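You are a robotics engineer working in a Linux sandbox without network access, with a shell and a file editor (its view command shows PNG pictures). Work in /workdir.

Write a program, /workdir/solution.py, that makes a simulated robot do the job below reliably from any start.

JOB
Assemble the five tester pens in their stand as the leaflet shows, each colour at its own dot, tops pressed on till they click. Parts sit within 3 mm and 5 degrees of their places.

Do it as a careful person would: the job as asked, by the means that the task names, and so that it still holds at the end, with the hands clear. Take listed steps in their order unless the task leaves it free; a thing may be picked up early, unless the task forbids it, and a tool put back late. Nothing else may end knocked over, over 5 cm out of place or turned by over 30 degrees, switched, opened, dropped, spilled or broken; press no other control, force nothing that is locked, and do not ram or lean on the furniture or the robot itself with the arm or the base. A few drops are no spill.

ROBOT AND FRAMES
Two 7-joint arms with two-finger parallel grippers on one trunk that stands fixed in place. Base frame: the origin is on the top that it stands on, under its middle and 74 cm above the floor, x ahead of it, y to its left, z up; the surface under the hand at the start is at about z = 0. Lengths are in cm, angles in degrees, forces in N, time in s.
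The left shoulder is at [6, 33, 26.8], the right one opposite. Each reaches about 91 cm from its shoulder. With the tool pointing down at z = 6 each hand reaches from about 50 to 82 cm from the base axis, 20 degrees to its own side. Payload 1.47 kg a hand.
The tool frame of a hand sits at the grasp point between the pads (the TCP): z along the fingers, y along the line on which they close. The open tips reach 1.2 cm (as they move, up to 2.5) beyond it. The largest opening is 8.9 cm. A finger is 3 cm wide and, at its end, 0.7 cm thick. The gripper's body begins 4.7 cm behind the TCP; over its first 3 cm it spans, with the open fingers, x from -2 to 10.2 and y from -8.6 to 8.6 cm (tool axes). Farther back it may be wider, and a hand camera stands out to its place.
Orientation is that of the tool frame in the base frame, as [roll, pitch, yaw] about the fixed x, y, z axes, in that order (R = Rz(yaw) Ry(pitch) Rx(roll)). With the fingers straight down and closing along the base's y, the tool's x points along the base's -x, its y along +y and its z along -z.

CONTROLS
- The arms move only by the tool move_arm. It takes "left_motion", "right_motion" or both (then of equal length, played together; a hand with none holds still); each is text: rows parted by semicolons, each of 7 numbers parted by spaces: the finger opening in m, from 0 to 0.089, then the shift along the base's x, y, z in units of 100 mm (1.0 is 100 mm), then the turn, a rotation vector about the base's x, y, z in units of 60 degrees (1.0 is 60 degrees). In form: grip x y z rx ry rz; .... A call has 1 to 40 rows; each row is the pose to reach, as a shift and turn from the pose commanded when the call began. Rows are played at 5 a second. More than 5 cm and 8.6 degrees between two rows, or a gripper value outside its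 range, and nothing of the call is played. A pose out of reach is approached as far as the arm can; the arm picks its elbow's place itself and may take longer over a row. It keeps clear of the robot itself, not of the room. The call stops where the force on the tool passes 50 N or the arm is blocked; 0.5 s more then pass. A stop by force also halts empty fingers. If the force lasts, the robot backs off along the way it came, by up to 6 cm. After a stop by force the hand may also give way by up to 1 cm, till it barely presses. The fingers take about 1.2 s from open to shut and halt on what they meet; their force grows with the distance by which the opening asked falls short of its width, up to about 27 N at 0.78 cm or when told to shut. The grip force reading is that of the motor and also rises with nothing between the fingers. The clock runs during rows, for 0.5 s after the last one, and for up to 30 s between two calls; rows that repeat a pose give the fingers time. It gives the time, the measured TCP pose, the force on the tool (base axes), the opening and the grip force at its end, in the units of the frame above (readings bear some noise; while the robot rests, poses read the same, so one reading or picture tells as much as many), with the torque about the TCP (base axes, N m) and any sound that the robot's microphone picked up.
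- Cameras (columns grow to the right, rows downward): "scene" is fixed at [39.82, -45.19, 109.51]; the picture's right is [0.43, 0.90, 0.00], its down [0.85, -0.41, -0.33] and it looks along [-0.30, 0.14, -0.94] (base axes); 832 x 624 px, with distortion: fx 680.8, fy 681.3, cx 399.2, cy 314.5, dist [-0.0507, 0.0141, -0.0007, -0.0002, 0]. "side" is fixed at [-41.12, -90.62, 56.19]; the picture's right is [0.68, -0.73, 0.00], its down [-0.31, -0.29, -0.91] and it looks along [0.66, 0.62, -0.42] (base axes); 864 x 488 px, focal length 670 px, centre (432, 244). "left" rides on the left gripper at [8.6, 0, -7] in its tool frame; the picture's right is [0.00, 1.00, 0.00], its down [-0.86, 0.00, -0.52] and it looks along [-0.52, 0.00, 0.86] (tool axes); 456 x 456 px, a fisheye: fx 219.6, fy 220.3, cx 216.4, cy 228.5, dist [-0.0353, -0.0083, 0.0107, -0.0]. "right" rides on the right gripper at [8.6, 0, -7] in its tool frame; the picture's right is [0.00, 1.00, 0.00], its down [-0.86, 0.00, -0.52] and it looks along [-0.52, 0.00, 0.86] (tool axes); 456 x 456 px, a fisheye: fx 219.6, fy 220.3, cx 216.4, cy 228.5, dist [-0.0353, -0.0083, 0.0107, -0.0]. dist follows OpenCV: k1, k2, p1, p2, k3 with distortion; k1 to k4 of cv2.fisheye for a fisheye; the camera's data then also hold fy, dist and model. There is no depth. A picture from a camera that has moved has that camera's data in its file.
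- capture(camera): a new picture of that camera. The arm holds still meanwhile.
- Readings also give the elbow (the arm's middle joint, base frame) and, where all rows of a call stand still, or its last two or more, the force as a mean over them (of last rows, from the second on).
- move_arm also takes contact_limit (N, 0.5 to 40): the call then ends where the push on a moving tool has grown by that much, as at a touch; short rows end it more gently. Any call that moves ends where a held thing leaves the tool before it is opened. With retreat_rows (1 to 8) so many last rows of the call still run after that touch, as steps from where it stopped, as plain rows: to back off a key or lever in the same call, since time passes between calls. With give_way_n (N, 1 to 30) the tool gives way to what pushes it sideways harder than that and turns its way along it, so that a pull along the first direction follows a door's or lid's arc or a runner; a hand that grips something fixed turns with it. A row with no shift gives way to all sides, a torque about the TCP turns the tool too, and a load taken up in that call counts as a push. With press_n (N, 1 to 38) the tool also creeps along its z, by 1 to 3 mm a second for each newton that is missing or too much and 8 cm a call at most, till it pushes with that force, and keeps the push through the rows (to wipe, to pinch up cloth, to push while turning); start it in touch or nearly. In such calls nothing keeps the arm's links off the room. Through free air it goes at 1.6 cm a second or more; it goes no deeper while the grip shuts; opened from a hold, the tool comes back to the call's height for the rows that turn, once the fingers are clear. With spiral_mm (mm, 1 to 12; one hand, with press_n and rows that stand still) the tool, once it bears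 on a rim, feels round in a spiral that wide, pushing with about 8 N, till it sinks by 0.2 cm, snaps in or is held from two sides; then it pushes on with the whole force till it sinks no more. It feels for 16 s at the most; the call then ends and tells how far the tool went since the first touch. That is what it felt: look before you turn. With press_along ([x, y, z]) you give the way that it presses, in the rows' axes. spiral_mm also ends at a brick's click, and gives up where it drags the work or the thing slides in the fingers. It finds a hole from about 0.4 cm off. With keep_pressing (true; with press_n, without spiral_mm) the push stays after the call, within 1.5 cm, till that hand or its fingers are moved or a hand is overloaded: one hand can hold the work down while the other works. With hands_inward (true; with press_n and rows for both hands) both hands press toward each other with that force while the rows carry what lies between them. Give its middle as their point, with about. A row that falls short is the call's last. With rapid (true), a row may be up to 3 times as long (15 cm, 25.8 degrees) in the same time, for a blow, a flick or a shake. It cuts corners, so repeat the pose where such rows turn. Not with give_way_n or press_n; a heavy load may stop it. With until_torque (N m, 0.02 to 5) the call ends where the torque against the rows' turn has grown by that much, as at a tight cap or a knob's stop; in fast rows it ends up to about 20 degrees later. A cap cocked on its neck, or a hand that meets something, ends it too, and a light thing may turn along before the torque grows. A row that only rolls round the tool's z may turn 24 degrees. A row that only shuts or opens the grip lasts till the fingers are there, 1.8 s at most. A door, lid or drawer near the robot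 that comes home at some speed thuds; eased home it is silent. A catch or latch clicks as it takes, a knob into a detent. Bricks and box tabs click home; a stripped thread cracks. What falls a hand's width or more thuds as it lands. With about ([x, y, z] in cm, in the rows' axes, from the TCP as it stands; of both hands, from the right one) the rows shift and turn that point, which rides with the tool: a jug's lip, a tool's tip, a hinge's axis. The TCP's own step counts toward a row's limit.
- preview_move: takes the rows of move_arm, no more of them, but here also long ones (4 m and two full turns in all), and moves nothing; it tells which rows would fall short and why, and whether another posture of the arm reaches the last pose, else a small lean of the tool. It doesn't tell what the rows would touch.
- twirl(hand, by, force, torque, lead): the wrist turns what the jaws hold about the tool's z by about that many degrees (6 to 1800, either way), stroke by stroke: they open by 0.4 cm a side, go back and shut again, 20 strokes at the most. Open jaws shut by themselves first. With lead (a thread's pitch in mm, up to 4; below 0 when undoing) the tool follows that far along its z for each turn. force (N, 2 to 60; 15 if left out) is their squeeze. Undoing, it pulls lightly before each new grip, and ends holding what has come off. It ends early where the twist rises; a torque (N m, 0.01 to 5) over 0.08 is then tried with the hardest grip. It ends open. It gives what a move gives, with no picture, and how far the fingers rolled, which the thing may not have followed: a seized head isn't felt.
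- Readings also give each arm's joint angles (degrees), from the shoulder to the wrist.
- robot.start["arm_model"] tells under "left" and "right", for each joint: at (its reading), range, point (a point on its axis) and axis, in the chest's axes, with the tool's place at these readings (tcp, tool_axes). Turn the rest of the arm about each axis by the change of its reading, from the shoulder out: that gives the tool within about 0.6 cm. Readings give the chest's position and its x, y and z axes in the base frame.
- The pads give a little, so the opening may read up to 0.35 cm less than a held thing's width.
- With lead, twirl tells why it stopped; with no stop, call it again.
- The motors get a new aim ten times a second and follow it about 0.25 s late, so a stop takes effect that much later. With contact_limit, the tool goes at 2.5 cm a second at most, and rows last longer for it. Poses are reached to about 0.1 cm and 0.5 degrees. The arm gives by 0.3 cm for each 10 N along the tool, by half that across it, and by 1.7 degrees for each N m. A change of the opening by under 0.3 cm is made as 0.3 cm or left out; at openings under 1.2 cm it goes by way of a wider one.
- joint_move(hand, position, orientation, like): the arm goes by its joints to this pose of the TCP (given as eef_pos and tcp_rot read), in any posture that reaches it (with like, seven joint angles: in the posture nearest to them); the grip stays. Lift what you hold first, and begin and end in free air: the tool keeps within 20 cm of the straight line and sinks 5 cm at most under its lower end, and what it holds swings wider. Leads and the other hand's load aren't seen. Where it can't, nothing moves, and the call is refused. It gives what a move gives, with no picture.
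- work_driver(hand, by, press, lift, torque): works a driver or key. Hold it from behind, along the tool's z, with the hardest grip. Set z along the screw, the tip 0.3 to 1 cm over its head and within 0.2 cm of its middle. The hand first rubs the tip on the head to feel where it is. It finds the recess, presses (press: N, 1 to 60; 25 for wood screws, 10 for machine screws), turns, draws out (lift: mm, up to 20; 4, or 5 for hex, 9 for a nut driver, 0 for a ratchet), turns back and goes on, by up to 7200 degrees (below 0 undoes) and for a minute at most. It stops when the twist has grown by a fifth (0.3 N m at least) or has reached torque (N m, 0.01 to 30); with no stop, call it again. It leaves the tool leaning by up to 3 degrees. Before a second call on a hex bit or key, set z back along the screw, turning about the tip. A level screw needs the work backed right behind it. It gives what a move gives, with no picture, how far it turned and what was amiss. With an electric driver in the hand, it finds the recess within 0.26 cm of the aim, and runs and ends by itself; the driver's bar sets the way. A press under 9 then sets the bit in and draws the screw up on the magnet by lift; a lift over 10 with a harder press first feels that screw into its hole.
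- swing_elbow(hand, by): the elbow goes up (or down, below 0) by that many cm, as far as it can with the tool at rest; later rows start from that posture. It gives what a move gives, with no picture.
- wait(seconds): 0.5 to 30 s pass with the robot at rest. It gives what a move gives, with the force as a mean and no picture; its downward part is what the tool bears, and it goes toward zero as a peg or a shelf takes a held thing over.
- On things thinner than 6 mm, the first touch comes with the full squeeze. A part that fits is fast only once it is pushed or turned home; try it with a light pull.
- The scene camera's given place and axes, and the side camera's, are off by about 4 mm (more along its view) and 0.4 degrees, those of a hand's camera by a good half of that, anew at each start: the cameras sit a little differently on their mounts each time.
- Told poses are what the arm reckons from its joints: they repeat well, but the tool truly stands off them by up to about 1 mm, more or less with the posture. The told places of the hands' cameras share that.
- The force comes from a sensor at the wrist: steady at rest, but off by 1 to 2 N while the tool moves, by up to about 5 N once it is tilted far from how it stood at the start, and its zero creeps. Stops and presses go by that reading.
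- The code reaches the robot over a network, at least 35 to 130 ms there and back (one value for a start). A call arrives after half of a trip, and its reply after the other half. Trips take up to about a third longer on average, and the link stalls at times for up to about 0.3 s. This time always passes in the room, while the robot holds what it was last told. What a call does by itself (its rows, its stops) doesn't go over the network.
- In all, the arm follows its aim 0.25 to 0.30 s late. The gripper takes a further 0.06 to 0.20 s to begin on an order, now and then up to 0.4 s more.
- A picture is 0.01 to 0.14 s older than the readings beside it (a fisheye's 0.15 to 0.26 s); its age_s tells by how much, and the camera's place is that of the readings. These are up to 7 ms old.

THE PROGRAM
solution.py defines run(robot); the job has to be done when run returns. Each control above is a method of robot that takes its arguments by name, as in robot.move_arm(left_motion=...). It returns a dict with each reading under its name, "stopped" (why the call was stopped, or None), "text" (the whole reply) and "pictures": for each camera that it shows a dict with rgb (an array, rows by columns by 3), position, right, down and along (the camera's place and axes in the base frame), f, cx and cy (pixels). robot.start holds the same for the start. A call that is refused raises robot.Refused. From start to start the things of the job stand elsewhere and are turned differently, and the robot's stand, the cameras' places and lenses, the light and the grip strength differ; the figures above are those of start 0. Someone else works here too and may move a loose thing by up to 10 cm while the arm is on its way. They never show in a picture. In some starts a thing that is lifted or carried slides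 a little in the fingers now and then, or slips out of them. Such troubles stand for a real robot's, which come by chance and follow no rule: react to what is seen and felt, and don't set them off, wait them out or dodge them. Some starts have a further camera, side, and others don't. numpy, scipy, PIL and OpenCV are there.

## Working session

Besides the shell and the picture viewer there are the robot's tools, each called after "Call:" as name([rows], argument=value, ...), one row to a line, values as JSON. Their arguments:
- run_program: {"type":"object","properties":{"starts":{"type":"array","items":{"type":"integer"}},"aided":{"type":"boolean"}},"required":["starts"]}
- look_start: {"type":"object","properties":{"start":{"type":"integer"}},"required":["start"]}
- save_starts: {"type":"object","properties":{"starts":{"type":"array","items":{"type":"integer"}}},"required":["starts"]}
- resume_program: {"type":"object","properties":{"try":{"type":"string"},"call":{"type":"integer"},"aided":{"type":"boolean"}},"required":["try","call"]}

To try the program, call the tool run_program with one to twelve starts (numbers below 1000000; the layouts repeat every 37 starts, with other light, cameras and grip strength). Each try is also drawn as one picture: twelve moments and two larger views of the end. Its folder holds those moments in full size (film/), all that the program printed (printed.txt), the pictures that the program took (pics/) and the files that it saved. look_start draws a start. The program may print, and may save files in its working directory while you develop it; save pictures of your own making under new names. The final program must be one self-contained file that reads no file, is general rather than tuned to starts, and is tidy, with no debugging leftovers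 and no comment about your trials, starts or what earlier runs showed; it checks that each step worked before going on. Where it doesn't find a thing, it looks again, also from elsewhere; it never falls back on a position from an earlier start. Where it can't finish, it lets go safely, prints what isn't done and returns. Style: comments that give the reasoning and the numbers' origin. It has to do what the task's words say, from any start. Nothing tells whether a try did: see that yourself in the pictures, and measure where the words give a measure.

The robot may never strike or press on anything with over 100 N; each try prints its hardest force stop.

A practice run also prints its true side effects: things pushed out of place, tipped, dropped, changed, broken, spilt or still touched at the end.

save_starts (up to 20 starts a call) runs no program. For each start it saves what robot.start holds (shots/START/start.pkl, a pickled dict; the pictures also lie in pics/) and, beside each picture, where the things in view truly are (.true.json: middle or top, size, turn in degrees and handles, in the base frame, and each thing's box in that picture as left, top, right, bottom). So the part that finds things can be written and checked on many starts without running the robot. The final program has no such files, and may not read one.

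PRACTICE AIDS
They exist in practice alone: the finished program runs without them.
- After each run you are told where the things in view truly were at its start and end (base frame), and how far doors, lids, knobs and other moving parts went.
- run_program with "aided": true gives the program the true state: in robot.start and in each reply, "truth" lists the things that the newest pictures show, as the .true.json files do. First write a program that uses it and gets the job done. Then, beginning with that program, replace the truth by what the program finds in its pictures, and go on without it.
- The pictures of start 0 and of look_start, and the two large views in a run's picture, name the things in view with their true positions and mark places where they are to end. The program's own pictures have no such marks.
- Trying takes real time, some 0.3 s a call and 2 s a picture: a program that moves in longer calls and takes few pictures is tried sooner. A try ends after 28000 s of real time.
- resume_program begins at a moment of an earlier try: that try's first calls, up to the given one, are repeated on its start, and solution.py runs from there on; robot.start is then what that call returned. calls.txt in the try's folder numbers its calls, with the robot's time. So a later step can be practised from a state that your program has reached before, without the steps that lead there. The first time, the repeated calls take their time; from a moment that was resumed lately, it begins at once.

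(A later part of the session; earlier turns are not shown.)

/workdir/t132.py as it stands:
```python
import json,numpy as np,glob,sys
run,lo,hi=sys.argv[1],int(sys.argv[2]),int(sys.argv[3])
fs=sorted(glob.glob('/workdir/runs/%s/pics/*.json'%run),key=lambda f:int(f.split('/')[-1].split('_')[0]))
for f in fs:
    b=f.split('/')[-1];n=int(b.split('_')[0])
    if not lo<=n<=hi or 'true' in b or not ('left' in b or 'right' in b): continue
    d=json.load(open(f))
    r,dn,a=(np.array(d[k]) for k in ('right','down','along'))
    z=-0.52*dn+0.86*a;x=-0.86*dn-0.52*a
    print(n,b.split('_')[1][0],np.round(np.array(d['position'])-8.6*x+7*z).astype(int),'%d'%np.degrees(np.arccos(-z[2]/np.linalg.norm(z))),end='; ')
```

Call:
run_program(starts=[752,753,754,755,756,757,758,759,760,761,762,763])

```text
start 752: the program ran to its end; ended at 1571 s after 944 calls; force stops 0; side effects: none; picture: runs/094_start752/film.png
truly, at the start (base frame, cm): black pen barrel middle [26.9, 12.4, 2.7], turned -90.0 degrees; bare black refill middle [30.5, -31.4, 6.6], turned -90.0 degrees; blue pen barrel middle [26.9, 25.0, 2.7], turned -90.0 degrees; bare blue refill middle [30.5, -43.8, 6.6], turned -90.0 degrees; red pen barrel middle [26.9, 16.6, 2.7], turned -90.0 degrees; bare red refill middle [30.5, -35.4, 6.6], turned -90.0 degrees; green pen barrel middle [26.9, 8.2, 2.7], turned -90.0 degrees; bare green refill middle [30.5, -27.2, 6.6], turned -90.0 degrees; orange pen barrel middle [26.9, 20.8, 2.7], turned -90.0 degrees; bare orange refill middle [30.5, -39.7, 6.6], turned -90.0 degrees; black pen top middle [25.6, -33.8, 1.5], turned -29.0 degrees; blue pen top middle [27.1, -41.7, 1.5], turned 133.0 degrees; red pen top middle [27.6, -44.1, 1.5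], turned 146.0 degrees; green pen top middle [22.6, -27.1, 3.5], turned -90.0 degrees; orange pen top middle [19.4, -32.0, 1.5], turned -36.0 degrees; sign post middle [14.8, -81.7, 7.0], turned -90.0 degrees
truly, at the end (base frame, cm): black pen barrel middle [28.1, -1.2, 7.4], turned -155.0 degrees; bare black refill middle [28.1, -1.2, 6.9], turned -51.0 degrees; blue pen barrel middle [28.3, -5.4, 7.4], turned -124.0 degrees; bare blue refill middle [28.3, -5.4, 6.9], turned -112.0 degrees; red pen barrel middle [28.4, -9.5, 7.4], turned -110.0 degrees; bare red refill middle [28.4, -9.4, 6.9], turned -53.0 degrees; green pen barrel middle [28.7, -13.7, 7.4], turned -110.0 degrees; bare green refill middle [28.7, -13.7, 6.9], turned -76.0 degrees; orange pen barrel middle [28.9, -17.9, 7.4], turned 125.0 degrees; bare orange refill middle [28.9, -17.9, 6.9], turned -44.0 degrees; black pen top middle [28.1, -1.2, 14.3], turned 101.0 degrees; blue pen top middle [28.3, -5.4, 14.3], turned 157.0 degrees; red pen top middle [28.4, -9.5, 14.3], turned -134.0 degrees; green pen top middle [28.7, -13.7, 14.3], turned -76.0 degrees; orange pen top middle [28.9, -17.9, 14.3], turned -43.0 degrees
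Setback: the left arm was stopped on its way
Setback: the black top slipped from the fingers
Setback: the left hand was stopped short
Setback: no hand gets to the stand with the blue top
All five pens are assembled.

start 753: the program ran to its end; ended at 1048 s after 629 calls; force stops 0; side effects: none; picture: runs/094_start753/film.png
truly, at the start (base frame, cm): black pen barrel middle [31.9, 27.4, 2.7], turned -90.0 degrees; bare black refill middle [35.5, -16.3, 6.6], turned -90.0 degrees; blue pen barrel middle [31.9, 40.0, 2.7], turned -90.0 degrees; bare blue refill middle [35.5, -28.8, 6.6], turned -90.0 degrees; red pen barrel middle [31.9, 31.6, 2.7], turned -90.0 degrees; bare red refill middle [35.5, -20.4, 6.6], turned -90.0 degrees; green pen barrel middle [31.9, 23.2, 2.7], turned -90.0 degrees; bare green refill middle [35.5, -12.1, 6.6], turned -90.0 degrees; orange pen barrel middle [31.9, 35.8, 2.7], turned -90.0 degrees; bare orange refill middle [35.5, -24.6, 6.6], turned -90.0 degrees; black pen top middle [32.4, -19.8, 1.5], turned 42.0 degrees; blue pen top middle [24.2, -21.5, 1.5], turned 50.0 degrees; red pen top middle [24.2, -29.6, 1.5], turned -43.0 degrees; green pen top middle [27.6, -12.1, 3.5], turned -90.0 degrees; orange pen top middle [24.4, -17.8, 1.5], turned 33.0 degrees; pen tester stand middle [30.8, 5.5, 3.4], turned -90.0 degrees
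truly, at the end (base frame, cm): black pen barrel middle [31.6, 14.0, 7.4], turned -69.0 degrees; bare black refill middle [31.6, 14.0, 6.9], turned -74.0 degrees; blue pen barrel middle [31.6, 9.8, 7.4], turned -112.0 degrees; bare blue refill middle [31.6, 9.7, 6.9], turned -145.0 degrees; red pen barrel middle [31.6, 5.6, 7.4], turned -112.0 degrees; bare red refill middle [31.6, 5.6, 6.9], turned -78.0 degrees; green pen barrel middle [31.6, 1.4, 7.4], turned -119.0 degrees; bare green refill middle [31.6, 1.4, 6.9], turned -78.0 degrees; orange pen barrel middle [31.7, -2.9, 7.4], turned -112.0 degrees; bare orange refill middle [31.7, -2.9, 6.9], turned -79.0 degrees; black pen top middle [31.6, 14.0, 14.3], turned 92.0 degrees; blue pen top middle [31.6, 9.8, 14.3], turned -175.0 degrees; red pen top middle [31.6, 5.6, 14.3], turned -152.0 degrees; green pen top middle [31.6, 1.4, 14.3], turned -45.0 degrees; orange pen top middle [31.7, -2.9, 14.3], turned -158.0 degrees
All five pens are assembled.

start 754: the program ran to its end; ended at 1074 s after 612 calls; force stops 0; side effects: none; picture: runs/094_start754/film.png
truly, at the start (base frame, cm): black pen barrel middle [31.9, 27.4, 2.7], turned -90.0 degrees; bare black refill middle [35.5, -16.3, 6.6], turned -90.0 degrees; blue pen barrel middle [31.9, 40.0, 2.7], turned -90.0 degrees; bare blue refill middle [35.5, -28.8, 6.6], turned -90.0 degrees; red pen barrel middle [31.9, 31.6, 2.7], turned -90.0 degrees; bare red refill middle [35.5, -20.4, 6.6], turned -90.0 degrees; green pen barrel middle [31.9, 23.2, 2.7], turned -90.0 degrees; bare green refill middle [35.5, -12.1, 6.6], turned -90.0 degrees; orange pen barrel middle [31.9, 35.8, 2.7], turned -90.0 degrees; bare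 orange refill middle [35.5, -24.6, 6.6], turned -90.0 degrees; black pen top middle [31.3, -21.6, 1.5], turned -33.0 degrees; blue pen top middle [25.1, -23.9, 1.5], turned -6.0 degrees; red pen top middle [24.6, -28.4, 1.5], turned -27.0 degrees; green pen top middle [27.6, -12.1, 3.5], turned -90.0 degrees; orange pen top middle [27.6, -16.3, 3.5], turned -90.0 degrees; pen tester stand middle [30.8, 5.5, 3.4], turned -90.0 degrees
truly, at the end (base frame, cm): black pen barrel middle [31.5, 14.0, 7.4], turned -86.0 degrees; bare black refill middle [31.6, 13.9, 6.9], turned -75.0 degrees; blue pen barrel middle [31.5, 9.7, 7.4], turned -113.0 degrees; bare blue refill middle [31.5, 9.7, 6.9], turned 56.0 degrees; red pen barrel middle [31.6, 5.6, 7.4], turned -114.0 degrees; bare red refill middle [31.6, 5.6, 6.9], turned -81.0 degrees; green pen barrel middle [31.6, 1.4, 7.4], turned -120.0 degrees; bare green refill middle [31.6, 1.4, 6.9], turned -87.0 degrees; orange pen barrel middle [31.5, -2.9, 7.4], turned -113.0 degrees; bare orange refill middle [31.5, -2.9, 6.9], turned -93.0 degrees; black pen top middle [31.6, 13.9, 14.3], turned -146.0 degrees; blue pen top middle [31.5, 9.7, 14.3], turned 145.0 degrees; red pen top middle [31.6, 5.6, 14.3], turned -154.0 degrees; green pen top middle [31.6, 1.4, 14.3], turned -44.0 degrees; orange pen top middle [31.5, -2.9, 14.3], turned -60.0 degrees
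All five pens are assembled.

start 755: the program ran to its end; ended at 1187 s after 708 calls; force stops 0; side effects: none; picture: runs/094_start755/film.png
truly, at the start (base frame, cm): black pen barrel middle [26.9, 2.4, 2.7], turned -90.0 degrees; bare black refill middle [30.5, -41.4, 6.6], turned -90.0 degrees; blue pen barrel middle [26.9, 15.0, 2.7], turned -90.0 degrees; bare blue refill middle [30.5, -53.8, 6.6], turned -90.0 degrees; red pen barrel middle [26.9, 6.6, 2.7], turned -90.0 degrees; bare red refill middle [30.5, -45.4, 6.6], turned -90.0 degrees; green pen barrel middle [26.9, -1.8, 2.7], turned -90.0 degrees; bare green refill middle [30.5, -37.2, 6.6], turned -90.0 degrees; orange pen barrel middle [26.9, 10.8, 2.7], turned -90.0 degrees; bare orange refill middle [30.5, -49.7, 6.6], turned -90.0 degrees; black pen top middle [26.0, -46.6, 1.5], turned -24.0 degrees; blue pen top middle [25.8, -51.2, 1.5], turned -40.0 degrees; red pen top middle [30.5, -59.0, 0.6], turned 67.0 degrees; green pen top middle [22.0, -33.2, 1.5], turned 52.0 degrees; orange pen top middle [22.6, -41.3, 3.5], turned -90.0 degrees; blue letter tile middle [8.8, -88.9, 4.1], turned -90.0 degrees
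truly, at the end (base frame, cm): black pen barrel middle [26.5, -11.1, 7.4], turned -159.0 degrees; bare black refill middle [26.5, -11.1, 6.9], turned -58.0 degrees; blue pen barrel middle [26.6, -15.3, 7.4], turned -112.0 degrees; bare blue refill middle [26.6, -15.2, 6.9], turned -33.0 degrees; red pen barrel middle [26.5, -19.4, 7.4], turned -157.0 degrees; bare red refill middle [26.6, -19.4, 6.9], turned -34.0 degrees; green pen barrel middle [26.6, -23.6, 7.4], turned -158.0 degrees; bare green refill middle [26.6, -23.7, 6.9], turned -60.0 degrees; orange pen barrel middle [26.5, -27.8, 7.4], turned -155.0 degrees; bare orange refill middle [26.5, -27.8, 6.9], turned 65.0 degrees; black pen top middle [26.5, -11.1, 14.3], turned 16.0 degrees; blue pen top middle [26.6, -15.3, 14.3], turned 169.0 degrees; red pen top middle [26.5, -19.4, 14.3], turned 179.0 degrees; green pen top middle [26.6, -23.6, 14.3], turned 20.0 degrees; orange pen top middle [26.5, -27.8, 14.3], turned -69.0 degrees
Setback: the fingers closed to 3.5 cm on the red top
All five pens are assembled.

start 756: the program ran to its end; ended at 1089 s after 653 calls; force stops 0; side effects: none; picture: runs/094_start756/film.png
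truly, at the start (base frame, cm): black pen barrel middle [21.9, 27.4, 2.7], turned -90.0 degrees; bare black refill middle [25.5, -16.3, 6.6], turned -90.0 degrees; blue pen barrel middle [21.9, 40.0, 2.7], turned -90.0 degrees; bare blue refill middle [25.5, -28.8, 6.6], turned -90.0 degrees; red pen barrel middle [21.9, 31.6, 2.7], turned -90.0 degrees; bare red refill middle [25.5, -20.4, 6.6], turned -90.0 degrees; green pen barrel middle [21.9, 23.2, 2.7], turned -90.0 degrees; bare green refill middle [25.5, -12.1, 6.6], turned -90.0 degrees; orange pen barrel middle [21.9, 35.8, 2.7], turned -90.0 degrees; bare orange refill middle [25.5, -24.6, 6.6], turned -90.0 degrees; black pen top middle [17.6, -20.5, 3.5], turned -90.0 degrees; blue pen top middle [14.5, -25.1, 1.5], turned 3.0 degrees; red pen top middle [20.3, -31.4, 1.5], turned -56.0 degrees; green pen top middle [17.6, -12.1, 3.5], turned -90.0 degrees; orange pen top middle [17.6, -16.3, 3.5], turned -90.0 degrees; tester pen leaflet middle [45.8, 6.0, 13.3], turned -84.0 degrees
truly, at the end (base frame, cm): black pen barrel middle [23.4, 14.0, 7.4], turned 115.0 degrees; bare black refill middle [23.3, 14.0, 6.9], turned -144.0 degrees; blue pen barrel middle [23.6, 9.7, 7.4], turned 115.0 degrees; bare blue refill middle [23.6, 9.7, 6.9], turned -77.0 degrees; red pen barrel middle [23.7, 5.6, 7.4], turned 117.0 degrees; bare red refill middle [23.7, 5.6, 6.9], turned -72.0 degrees; green pen barrel middle [24.0, 1.4, 7.4], turned 116.0 degrees; bare green refill middle [24.0, 1.4, 6.9], turned -76.0 degrees; orange pen barrel middle [24.3, -2.8, 7.4], turned 116.0 degrees; bare orange refill middle [24.3, -2.7, 6.9], turned -68.0 degrees; black pen top middle [23.4, 14.0, 14.3], turned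 -74.0 degrees; blue pen top middle [23.6, 9.7, 14.3], turned -78.0 degrees; red pen top middle [23.7, 5.6, 14.3], turned 49.0 degrees; green pen top middle [24.0, 1.4, 14.3], turned -75.0 degrees; orange pen top middle [24.3, -2.8, 14.3], turned -58.0 degrees
All five pens are assembled.

start 757: the program ran to its end; ended at 1516 s after 848 calls; force stops 0; side effects: none; picture: runs/094_start757/film.png
truly, at the start (base frame, cm): black pen barrel middle [21.9, 7.4, 2.7], turned -90.0 degrees; bare black refill middle [25.5, -36.4, 6.6], turned -90.0 degrees; blue pen barrel middle [21.9, 20.0, 2.7], turned -90.0 degrees; bare blue refill middle [25.5, -48.8, 6.6], turned -90.0 degrees; red pen barrel middle [21.9, 11.6, 2.7], turned -90.0 degrees; bare red refill middle [25.5, -40.4, 6.6], turned -90.0 degrees; green pen barrel middle [21.9, 3.2, 2.7], turned -90.0 degrees; bare green refill middle [25.5, -32.2, 6.6], turned -90.0 degrees; orange pen barrel middle [21.9, 15.8, 2.7], turned -90.0 degrees; bare orange refill middle [25.5, -44.7, 6.6], turned -90.0 degrees; black pen top middle [17.6, -40.5, 3.5], turned -90.0 degrees; blue pen top middle [21.0, -42.5, 1.5], turned -2.0 degrees; red pen top middle [15.5, -56.0, 0.6], turned -129.0 degrees; green pen top middle [14.9, -31.6, 1.5], turned -2.0 degrees; orange pen top middle [21.5, -37.9, 1.5], turned -46.0 degrees; tester pen leaflet middle [45.1, -7.2, 13.3], turned -95.0 degrees
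truly, at the end (base frame, cm): black pen barrel middle [23.3, -6.1, 7.4], turned 161.0 degrees; bare black refill middle [23.3, -6.0, 6.9], turned -32.0 degrees; blue pen barrel middle [23.4, -10.4, 7.4], turned 122.0 degrees; bare blue refill middle [23.4, -10.3, 6.9], turned -24.0 degrees; red pen barrel middle [23.6, -14.5, 7.4], turned 158.0 degrees; bare red refill middle [23.6, -14.5, 6.9], turned -124.0 degrees; green pen barrel middle [23.9, -18.7, 7.4], turned 161.0 degrees; bare green refill middle [23.9, -18.7, 6.9], turned -98.0 degrees; orange pen barrel middle [24.1, -22.8, 7.4], turned 126.0 degrees; bare orange refill middle [24.1, -22.8, 6.9], turned -132.0 degrees; black pen top middle [23.3, -6.1, 14.3], turned 168.0 degrees; blue pen top middle [23.5, -10.3, 14.3], turned -170.0 degrees; red pen top middle [23.6, -14.5, 14.3], turned 83.0 degrees; green pen top middle [23.9, -18.7, 14.3], turned 169.0 degrees; orange pen top middle [24.1, -22.8, 14.3], turned -69.0 degrees
All five pens are assembled.

start 758: the program ran to its end; ended at 1229 s after 727 calls; force stops 0; side effects: none; picture: runs/094_start758/film.png
truly, at the start (base frame, cm): black pen barrel middle [26.9, 7.4, 2.7], turned -90.0 degrees; bare black refill middle [30.5, -36.3, 6.6], turned -90.0 degrees; blue pen barrel middle [26.9, 20.0, 2.7], turned -90.0 degrees; bare blue refill middle [30.5, -48.8, 6.6], turned -90.0 degrees; red pen barrel middle [26.9, 11.6, 2.7], turned -90.0 degrees; bare red refill middle [30.5, -40.4, 6.6], turned -90.0 degrees; green pen barrel middle [26.9, 3.2, 2.7], turned -90.0 degrees; bare green refill middle [30.5, -32.1, 6.6], turned -90.0 degrees; orange pen barrel middle [26.9, 15.8, 2.7], turned -90.0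 degrees; bare orange refill middle [30.5, -44.6, 6.6], turned -90.0 degrees; black pen top middle [26.7, -39.8, 1.5], turned -24.0 degrees; blue pen top middle [20.0, -43.1, 1.5], turned -3.0 degrees; red pen top middle [21.4, -52.3, 1.5], turned 48.0 degrees; green pen top middle [22.6, -32.1, 3.5], turned -90.0 degrees; orange pen top middle [22.6, -36.3, 3.5], turned -90.0 degrees; sign post middle [14.8, -86.7, 7.0], turned -90.0 degrees
truly, at the end (base frame, cm): black pen barrel middle [26.5, -6.1, 7.4], turned -153.0 degrees; bare black refill middle [26.5, -6.1, 6.9], turned -52.0 degrees; blue pen barrel middle [26.5, -10.2, 7.4], turned -163.0 degrees; bare blue refill middle [26.5, -10.2, 6.9], turned -39.0 degrees; red pen barrel middle [26.5, -14.6, 7.4], turned -111.0 degrees; bare red refill middle [26.5, -14.6, 6.9], turned -41.0 degrees; green pen barrel middle [26.6, -18.7, 7.4], turned -157.0 degrees; bare green refill middle [26.6, -18.7, 6.9], turned -79.0 degrees; orange pen barrel middle [26.6, -22.8, 7.4], turned -148.0 degrees; bare orange refill middle [26.6, -22.9, 6.9], turned -137.0 degrees; black pen top middle [26.5, -6.1, 14.3], turned 126.0 degrees; blue pen top middle [26.5, -10.2, 14.3], turned 141.0 degrees; red pen top middle [26.5, -14.6, 14.3], turned -173.0 degrees; green pen top middle [26.6, -18.7, 14.3], turned -75.0 degrees; orange pen top middle [26.6, -22.8, 14.3], turned -88.0 degrees
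Setback: the parts jammed
Setback: the fingers closed to 3.5 cm on the black top
Setback: the fingers closed to 3.4 cm on the black top
All five pens are assembled.

start 759: the program ran to its end; ended at 1505 s after 849 calls; force stops 0; side effects: none; picture: runs/094_start759/film.png
truly, at the start (base frame, cm): black pen barrel middle [21.9, 12.4, 2.7], turned -90.0 degrees; bare black refill middle [25.5, -31.3, 6.6], turned -90.0 degrees; blue pen barrel middle [21.9, 25.0, 2.7], turned -90.0 degrees; bare blue refill middle [25.5, -43.8, 6.6], turned -90.0 degrees; red pen barrel middle [21.9, 16.6, 2.7], turned -90.0 degrees; bare red refill middle [25.5, -35.4, 6.6], turned -90.0 degrees; green pen barrel middle [21.9, 8.2, 2.7], turned -90.0 degrees; bare green refill middle [25.5, -27.1, 6.6], turned -90.0 degrees; orange pen barrel middle [21.9, 20.8, 2.7], turned -90.0 degrees; bare orange refill middle [25.5, -39.6, 6.6], turned -90.0 degrees; black pen top middle [14.8, -38.0, 1.5], turned -13.0 degrees; blue pen top middle [15.3, -46.4, 1.5], turned 39.0 degrees; red pen top middle [23.7, -49.7, 0.6], turned -120.0 degrees; green pen top middle [17.6, -27.1, 3.5], turned -90.0 degrees; orange pen top middle [17.6, -31.3, 3.5], turned -90.0 degrees; tester pen leaflet middle [48.7, -17.7, 13.3], turned -89.0 degrees
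truly, at the end (base frame, cm): black pen barrel middle [23.1, -1.2, 7.4], turned 116.0 degrees; bare black refill middle [23.1, -1.2, 6.9], turned -8.0 degrees; blue pen barrel middle [23.3, -5.4, 7.4], turned 125.0 degrees; bare blue refill middle [23.3, -5.5, 6.9], turned -89.0 degrees; red pen barrel middle [23.4, -9.5, 7.4], turned 115.0 degrees; bare red refill middle [23.4, -9.5, 6.9], turned -31.0 degrees; green pen barrel middle [23.6, -13.8, 7.4], turned 115.0 degrees; bare green refill middle [23.6, -13.8, 6.9], turned -108.0 degrees; orange pen barrel middle [23.9, -18.0, 7.4], turned 121.0 degrees; bare orange refill middle [23.9, -18.0, 6.9], turned -47.0 degrees; black pen top middle [23.1, -1.2, 14.3], turned 151.0 degrees; blue pen top middle [23.3, -5.4, 14.3], turned 83.0 degrees; red pen top middle [23.4, -9.5, 14.3], turned 42.0 degrees; green pen top middle [23.6, -13.8, 14.3], turned -104.0 degrees; orange pen top middle [23.9, -18.0, 14.3], turned -114.0 degrees
All five pens are assembled.

start 760: the program ran to its end; ended at 1279 s after 756 calls; force stops 0; side effects: none; picture: runs/094_start760/film.png
truly, at the start (base frame, cm): black pen barrel middle [26.9, 7.4, 2.7], turned -90.0 degrees; bare black refill middle [30.5, -36.3, 6.6], turned -90.0 degrees; blue pen barrel middle [26.9, 20.0, 2.7], turned -90.0 degrees; bare blue refill middle [30.5, -48.8, 6.6], turned -90.0 degrees; red pen barrel middle [26.9, 11.6, 2.7], turned -90.0 degrees; bare red refill middle [30.5, -40.4, 6.6], turned -90.0 degrees; green pen barrel middle [26.9, 3.2, 2.7], turned -90.0 degrees; bare green refill middle [30.5, -32.1, 6.6], turned -90.0 degrees; orange pen barrel middle [26.9, 15.8, 2.7], turned -90.0 degrees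; bare orange refill middle [30.5, -44.6, 6.6], turned -90.0 degrees; black pen top middle [22.6, -40.5, 3.5], turned -90.0 degrees; blue pen top middle [26.1, -44.1, 1.5], turned 12.0 degrees; red pen top middle [27.1, -47.9, 1.5], turned 57.0 degrees; green pen top middle [22.6, -32.1, 3.5], turned -90.0 degrees; orange pen top middle [22.6, -36.3, 3.5], turned -90.0 degrees; tester pen leaflet middle [53.9, -7.3, 13.3], turned -86.0 degrees
truly, at the end (base frame, cm): black pen barrel middle [26.7, -6.0, 7.4], turned -157.0 degrees; bare black refill middle [26.7, -6.0, 6.9], turned -50.0 degrees; blue pen barrel middle [26.6, -10.2, 7.4], turned -158.0 degrees; bare blue refill middle [26.6, -10.2, 6.9], turned -34.0 degrees; red pen barrel middle [26.5, -14.6, 7.4], turned -157.0 degrees; bare red refill middle [26.5, -14.5, 6.9], turned -56.0 degrees; green pen barrel middle [26.6, -18.6, 7.4], turned -157.0 degrees; bare green refill middle [26.6, -18.6, 6.9], turned -65.0 degrees; orange pen barrel middle [26.6, -23.0, 7.4], turned 106.0 degrees; bare orange refill middle [26.6, -23.0, 6.9], turned -39.0 degrees; black pen top middle [26.7, -6.0, 14.3], turned -88.0 degrees; blue pen top middle [26.6, -10.2, 14.3], turned -161.0 degrees; red pen top middle [26.5, -14.6, 14.3], turned -25.0 degrees; green pen top middle [26.6, -18.6, 14.3], turned -93.0 degrees; orange pen top middle [26.6, -23.0, 14.3], turned 2.0 degrees
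All five pens are assembled.

start 761: the program ran to its end; ended at 1120 s after 641 calls; force stops 0; side effects: none; picture: runs/094_start761/film.png
truly, at the start (base frame, cm): black pen barrel middle [21.9, 17.4, 2.7], turned -90.0 degrees; bare black refill middle [25.5, -26.3, 6.6], turned -90.0 degrees; blue pen barrel middle [21.9, 30.0, 2.7], turned -90.0 degrees; bare blue refill middle [25.5, -38.8, 6.6], turned -90.0 degrees; red pen barrel middle [21.9, 21.6, 2.7], turned -90.0 degrees; bare red refill middle [25.5, -30.4, 6.6], turned -90.0 degrees; green pen barrel middle [21.9, 13.2, 2.7], turned -90.0 degrees; bare green refill middle [25.5, -22.1, 6.6], turned -90.0 degrees; orange pen barrel middle [21.9, 25.8, 2.7], turned -90.0 degrees; bare orange refill middle [25.5, -34.6, 6.6], turned -90.0 degrees; black pen top middle [17.6, -30.5, 3.5], turned -90.0 degrees; blue pen top middle [22.2, -36.0, 1.5], turned -41.0 degrees; red pen top middle [18.6, -50.0, 0.6], turned -83.0 degrees; green pen top middle [14.3, -19.4, 1.5], turned -158.0 degrees; orange pen top middle [17.6, -26.3, 3.5], turned -90.0 degrees; tester pen leaflet middle [46.9, -1.3, 13.3], turned -85.0 degrees
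truly, at the end (base frame, cm): black pen barrel middle [21.6, 4.0, 7.4], turned 113.0 degrees; bare black refill middle [21.6, 4.0, 6.9], turned -75.0 degrees; blue pen barrel middle [21.5, -0.3, 7.4], turned 157.0 degrees; bare blue refill middle [21.5, -0.4, 6.9], turned -124.0 degrees; red pen barrel middle [21.6, -4.4, 7.4], turned 159.0 degrees; bare red refill middle [21.6, -4.4, 6.9], turned -102.0 degrees; green pen barrel middle [21.6, -8.7, 7.4], turned 129.0 degrees; bare green refill middle [21.6, -8.7, 6.9], turned -85.0 degrees; orange pen barrel middle [21.5, -12.9, 7.4], turned 157.0 degrees; bare orange refill middle [21.6, -12.9, 6.9], turned -125.0 degrees; black pen top middle [21.6, 4.0, 14.3], turned -133.0 degrees; blue pen top middle [21.5, -0.3, 14.3], turned 47.0 degrees; red pen top middle [21.6, -4.4, 14.3], turned 131.0 degrees; green pen top middle [21.6, -8.7, 14.3], turned -134.0 degrees; orange pen top middle [21.5, -12.9, 14.3], turned -84.0 degrees
All five pens are assembled.

start 762: the program ran to its end; ended at 1158 s after 709 calls; force stops 0; side effects: none; picture: runs/094_start762/film.png
truly, at the start (base frame, cm): black pen barrel middle [31.9, 27.4, 2.7], turned -90.0 degrees; bare black refill middle [35.5, -16.3, 6.6], turned -90.0 degrees; blue pen barrel middle [31.9, 40.0, 2.7], turned -90.0 degrees; bare blue refill middle [35.5, -28.8, 6.6], turned -90.0 degrees; red pen barrel middle [31.9, 31.6, 2.7], turned -90.0 degrees; bare red refill middle [35.5, -20.4, 6.6], turned -90.0 degrees; green pen barrel middle [31.9, 23.2, 2.7], turned -90.0 degrees; bare green refill middle [35.5, -12.1, 6.6], turned -90.0 degrees; orange pen barrel middle [31.9, 35.8, 2.7], turned -90.0 degrees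; bare orange refill middle [35.5, -24.6, 6.6], turned -90.0 degrees; black pen top middle [24.9, -20.4, 1.5], turned -3.0 degrees; blue pen top middle [24.7, -26.1, 1.5], turned -24.0 degrees; red pen top middle [30.4, -30.7, 1.5], turned -30.0 degrees; green pen top middle [27.6, -12.1, 3.5], turned -90.0 degrees; orange pen top middle [27.6, -16.3, 3.5], turned -90.0 degrees; tester pen leaflet middle [53.7, 2.6, 13.3], turned -94.0 degrees
truly, at the end (base frame, cm): black pen barrel middle [31.7, 14.2, 7.4], turned -73.0 degrees; bare black refill middle [31.7, 14.3, 6.9], turned -98.0 degrees; blue pen barrel middle [31.6, 10.0, 7.4], turned -105.0 degrees; bare blue refill middle [31.5, 10.0, 6.9], turned -95.0 degrees; red pen barrel middle [31.6, 5.8, 7.4], turned -106.0 degrees; bare red refill middle [31.6, 5.7, 6.9], turned -72.0 degrees; green pen barrel middle [31.6, 1.7, 7.4], turned -126.0 degrees; bare green refill middle [31.5, 1.7, 6.9], turned -82.0 degrees; orange pen barrel middle [31.6, -2.6, 7.4], turned -106.0 degrees; bare orange refill middle [31.6, -2.6, 6.9], turned -85.0 degrees; black pen top middle [31.7, 14.2, 14.3], turned 89.0 degrees; blue pen top middle [31.6, 10.0, 14.3], turned -148.0 degrees; red pen top middle [31.6, 5.8, 14.3], turned 158.0 degrees; green pen top middle [31.6, 1.7, 14.3], turned -44.0 degrees; orange pen top middle [31.6, -2.6, 14.3], turned -28.0 degrees
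Setback: the fingers closed to 3.5 cm on the blue top
Setback: the fingers closed to 3.5 cm on the blue top
All five pens are assembled.

start 763: the program ran to its end; ended at 1090 s after 640 calls; force stops 0; side effects: none; picture: runs/094_start763/film.png
truly, at the start (base frame, cm): black pen barrel middle [21.9, 27.4, 2.7], turned -90.0 degrees; bare black refill middle [25.5, -16.4, 6.6], turned -90.0 degrees; blue pen barrel middle [21.9, 40.0, 2.7], turned -90.0 degrees; bare blue refill middle [25.5, -28.8, 6.6], turned -90.0 degrees; red pen barrel middle [21.9, 31.6, 2.7], turned -90.0 degrees; bare red refill middle [25.5, -20.4, 6.6], turned -90.0 degrees; green pen barrel middle [21.9, 23.2, 2.7], turned -90.0 degrees; bare green refill middle [25.5, -12.2, 6.6], turned -90.0 degrees; orange pen barrel middle [21.9, 35.8, 2.7], turned -90.0 degrees; bare orange refill middle [25.5, -24.7, 6.6], turned -90.0 degrees; black pen top middle [20.7, -19.2, 1.5], turned 7.0 degrees; blue pen top middle [22.7, -24.5, 1.5], turned -23.0 degrees; red pen top middle [19.8, -31.8, 1.5], turned -94.0 degrees; green pen top middle [17.6, -12.1, 3.5], turned -90.0 degrees; orange pen top middle [17.6, -16.3, 3.5], turned -90.0 degrees; tester pen leaflet middle [46.5, 6.5, 13.3], turned -87.0 degrees
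truly, at the end (base frame, cm): black pen barrel middle [21.5, 14.0, 7.4], turned 113.0 degrees; bare black refill middle [21.5, 14.0, 6.9], turned -78.0 degrees; blue pen barrel middle [21.5, 9.7, 7.4], turned 116.0 degrees; bare blue refill middle [21.6, 9.7, 6.9], turned -76.0 degrees; red pen barrel middle [21.6, 5.4, 7.4], turned 113.0 degrees; bare red refill middle [21.5, 5.4, 6.9], turned -82.0 degrees; green pen barrel middle [21.7, 1.4, 7.4], turned 113.0 degrees; bare green refill middle [21.7, 1.4, 6.9], turned -90.0 degrees; orange pen barrel middle [21.6, -2.9, 7.4], turned 112.0 degrees; bare orange refill middle [21.6, -3.0, 6.9], turned -90.0 degrees; black pen top middle [21.5, 14.0, 14.3], turned 44.0 degrees; blue pen top middle [21.5, 9.7, 14.3], turned -90.0 degrees; red pen top middle [21.6, 5.4, 14.3], turned 63.0 degrees; green pen top middle [21.7, 1.4, 14.3], turned -93.0 degrees; orange pen top middle [21.6, -2.9, 14.3], turned 141.0 degrees
Setback: the fingers closed to 3.5 cm on the blue top
All five pens are assembled.
```

```bash
cd /workdir && python3 t132.py 094_start752 430 1100; echo; python3 t132.py 094_start762 400 1000; md5sum solution.py
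```

```text
438 r [27 -1 30] 0; 441 r [15 -8 20] 34; 455 r [ 26 -34  10] 17; 459 r [ 31 -49  10] 17; 462 r [ 33 -42  10] 17; 468 r [ 26 -28  10] 17; 481 l [ 23 -27  14] 0; 489 l [ 27 -14  22] 0; 493 l [18 -4 21] 29; 510 l [ 26 -34  12] 0; 527 l [18 -5  9] 17; 530 l [13 -9 11] 37; 540 l [24 -4 23] 17; 543 l [17 -5 17] 17; 546 l [17  1  9] 17; 550 l [18  0 12] 14; 553 l [17  1 12] 23; 559 l [14 -5 11] 25; 576 l [ 16 -15   9] 17; 579 l [14 -9 13] 9; 585 l [ 13 -11  13] 10; 591 l [ 13 -10  11] 29; 601 l [28  1 21] 60; 606 l [27 -8 24] 4; 628 l [17 -5 21] 31; 632 l [ 19 -11  23] 23; 636 l [17 -6 21] 31; 641 l [26 15 16] 17; 644 l [21  8 16] 17; 647 l [20 -9 16] 17; 650 l [ 22 -22  16] 17; 653 l [ 26 -30  16] 17; 656 l [ 25 -42  16] 17; 745 l [ 28 -38  10] 17; 748 l [ 26 -37  10] 17; 751 l [ 22 -26  10] 17; 756 l [ 22 -29  14] 22; 760 l [ 25 -29  13] 18; 764 l [ 22 -32  12] 0; 782 l [18 -5  9] 17; 785 l [17 -9 13] 11; 789 l [17 -7 13] 14; 797 r [ 15 -11  11] 0; 806 r [ 29 -20  21] 89; 811 r [29 -8 24] 3; 837 r [ 28 -54  10] 17; 840 r [ 28 -52  10] 17; 855 r [ 27 -53  10] 17; 859 r [ 27 -53  10] 17; 865 r [ 31 -47  12] 0; 888 r [ 27 -54   9] 17; 893 r [28 28  9] 17; 897 r [26 30 13] 14; 901 r [26 30 13] 15; 904 r [24 32 11] 29; 913 r [26 -4 21] 60; 924 r [ 33 -51  11] 0; 937 r [ 22 -55   9] 17; 940 r [ 27 -54  13] 11; 944 r [ 27 -55  13] 14; 950 r [ 28 -51  11] 30; 959 r [26 -8 21] 60; 969 r [ 26 -10  24] 17; 972 r [30 -9 24] 11; 975 r [ 30 -11  24] 12; 1001 r [ 26 -10  24] 17; 1004 r [30 -9 24] 11; 1007 r [ 31 -12  24] 17; 
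401 l [32 11 30] 20; 411 l [ 36 -16  21] 0; 420 l [32 14 30] 0; 429 l [ 27 -25  10] 17; 432 l [ 22 -21  10] 17; 435 l [ 20 -17  10] 17; 439 l [ 28 -16  14] 0; 446 l [32 -3 22] 0; 449 l [20  6 20] 34; 463 l [ 20 -17  10] 17; 467 l [ 28 -12  14] 0; 476 l [31  1 22] 0; 480 l [20  4 20] 33; 493 l [ 31 -31  12] 0; 509 l [20 -5 10] 17; 513 l [ 18 -10  11] 0; 527 l [30  6 21] 90; 531 l [29 11 23] 17; 534 l [26  4 23] 18; 549 l [ 24 -26  12] 0; 560 l [ 22 -21  10] 17; 563 l [ 26 -23  14] 12; 566 l [ 26 -22  13] 17; 569 l [ 24 -26  12] 0; 580 l [ 26 -20  10] 17; 583 l [ 27 -23  13] 16; 586 l [ 26 -22  13] 18; 599 l [ 24 -20  10] 17; 602 l [ 25 -26  10] 17; 605 l [ 24 -22  10] 17; 609 l [ 26 -28  14] 11; 614 l [ 27 -28  14] 13; 618 l [ 24 -29  12] 25; 633 l [ 27 -20  10] 17; 638 l [ 20 -16   9] 17; 641 l [ 20 -17  11] 28; 646 l [ 18 -11  13] 9; 652 l [ 19 -11  11] 30; 662 l [30  9 21] 59; 666 l [29 11 23] 17; 698 l [ 25 -26  10] 17; 703 l [ 25 -32  12] 9; 719 l [ 20 -16   9] 17; 724 l [ 18 -11  11] 0; 734 l [32 16 21] 89; 740 l [32  6 24] 1; 760 l [29  6 24] 17; 763 l [35  9 23] 21; 766 l [33  4 24] 11; 3ba702a6070d41a6fc417013b702b75b  solution.py
```

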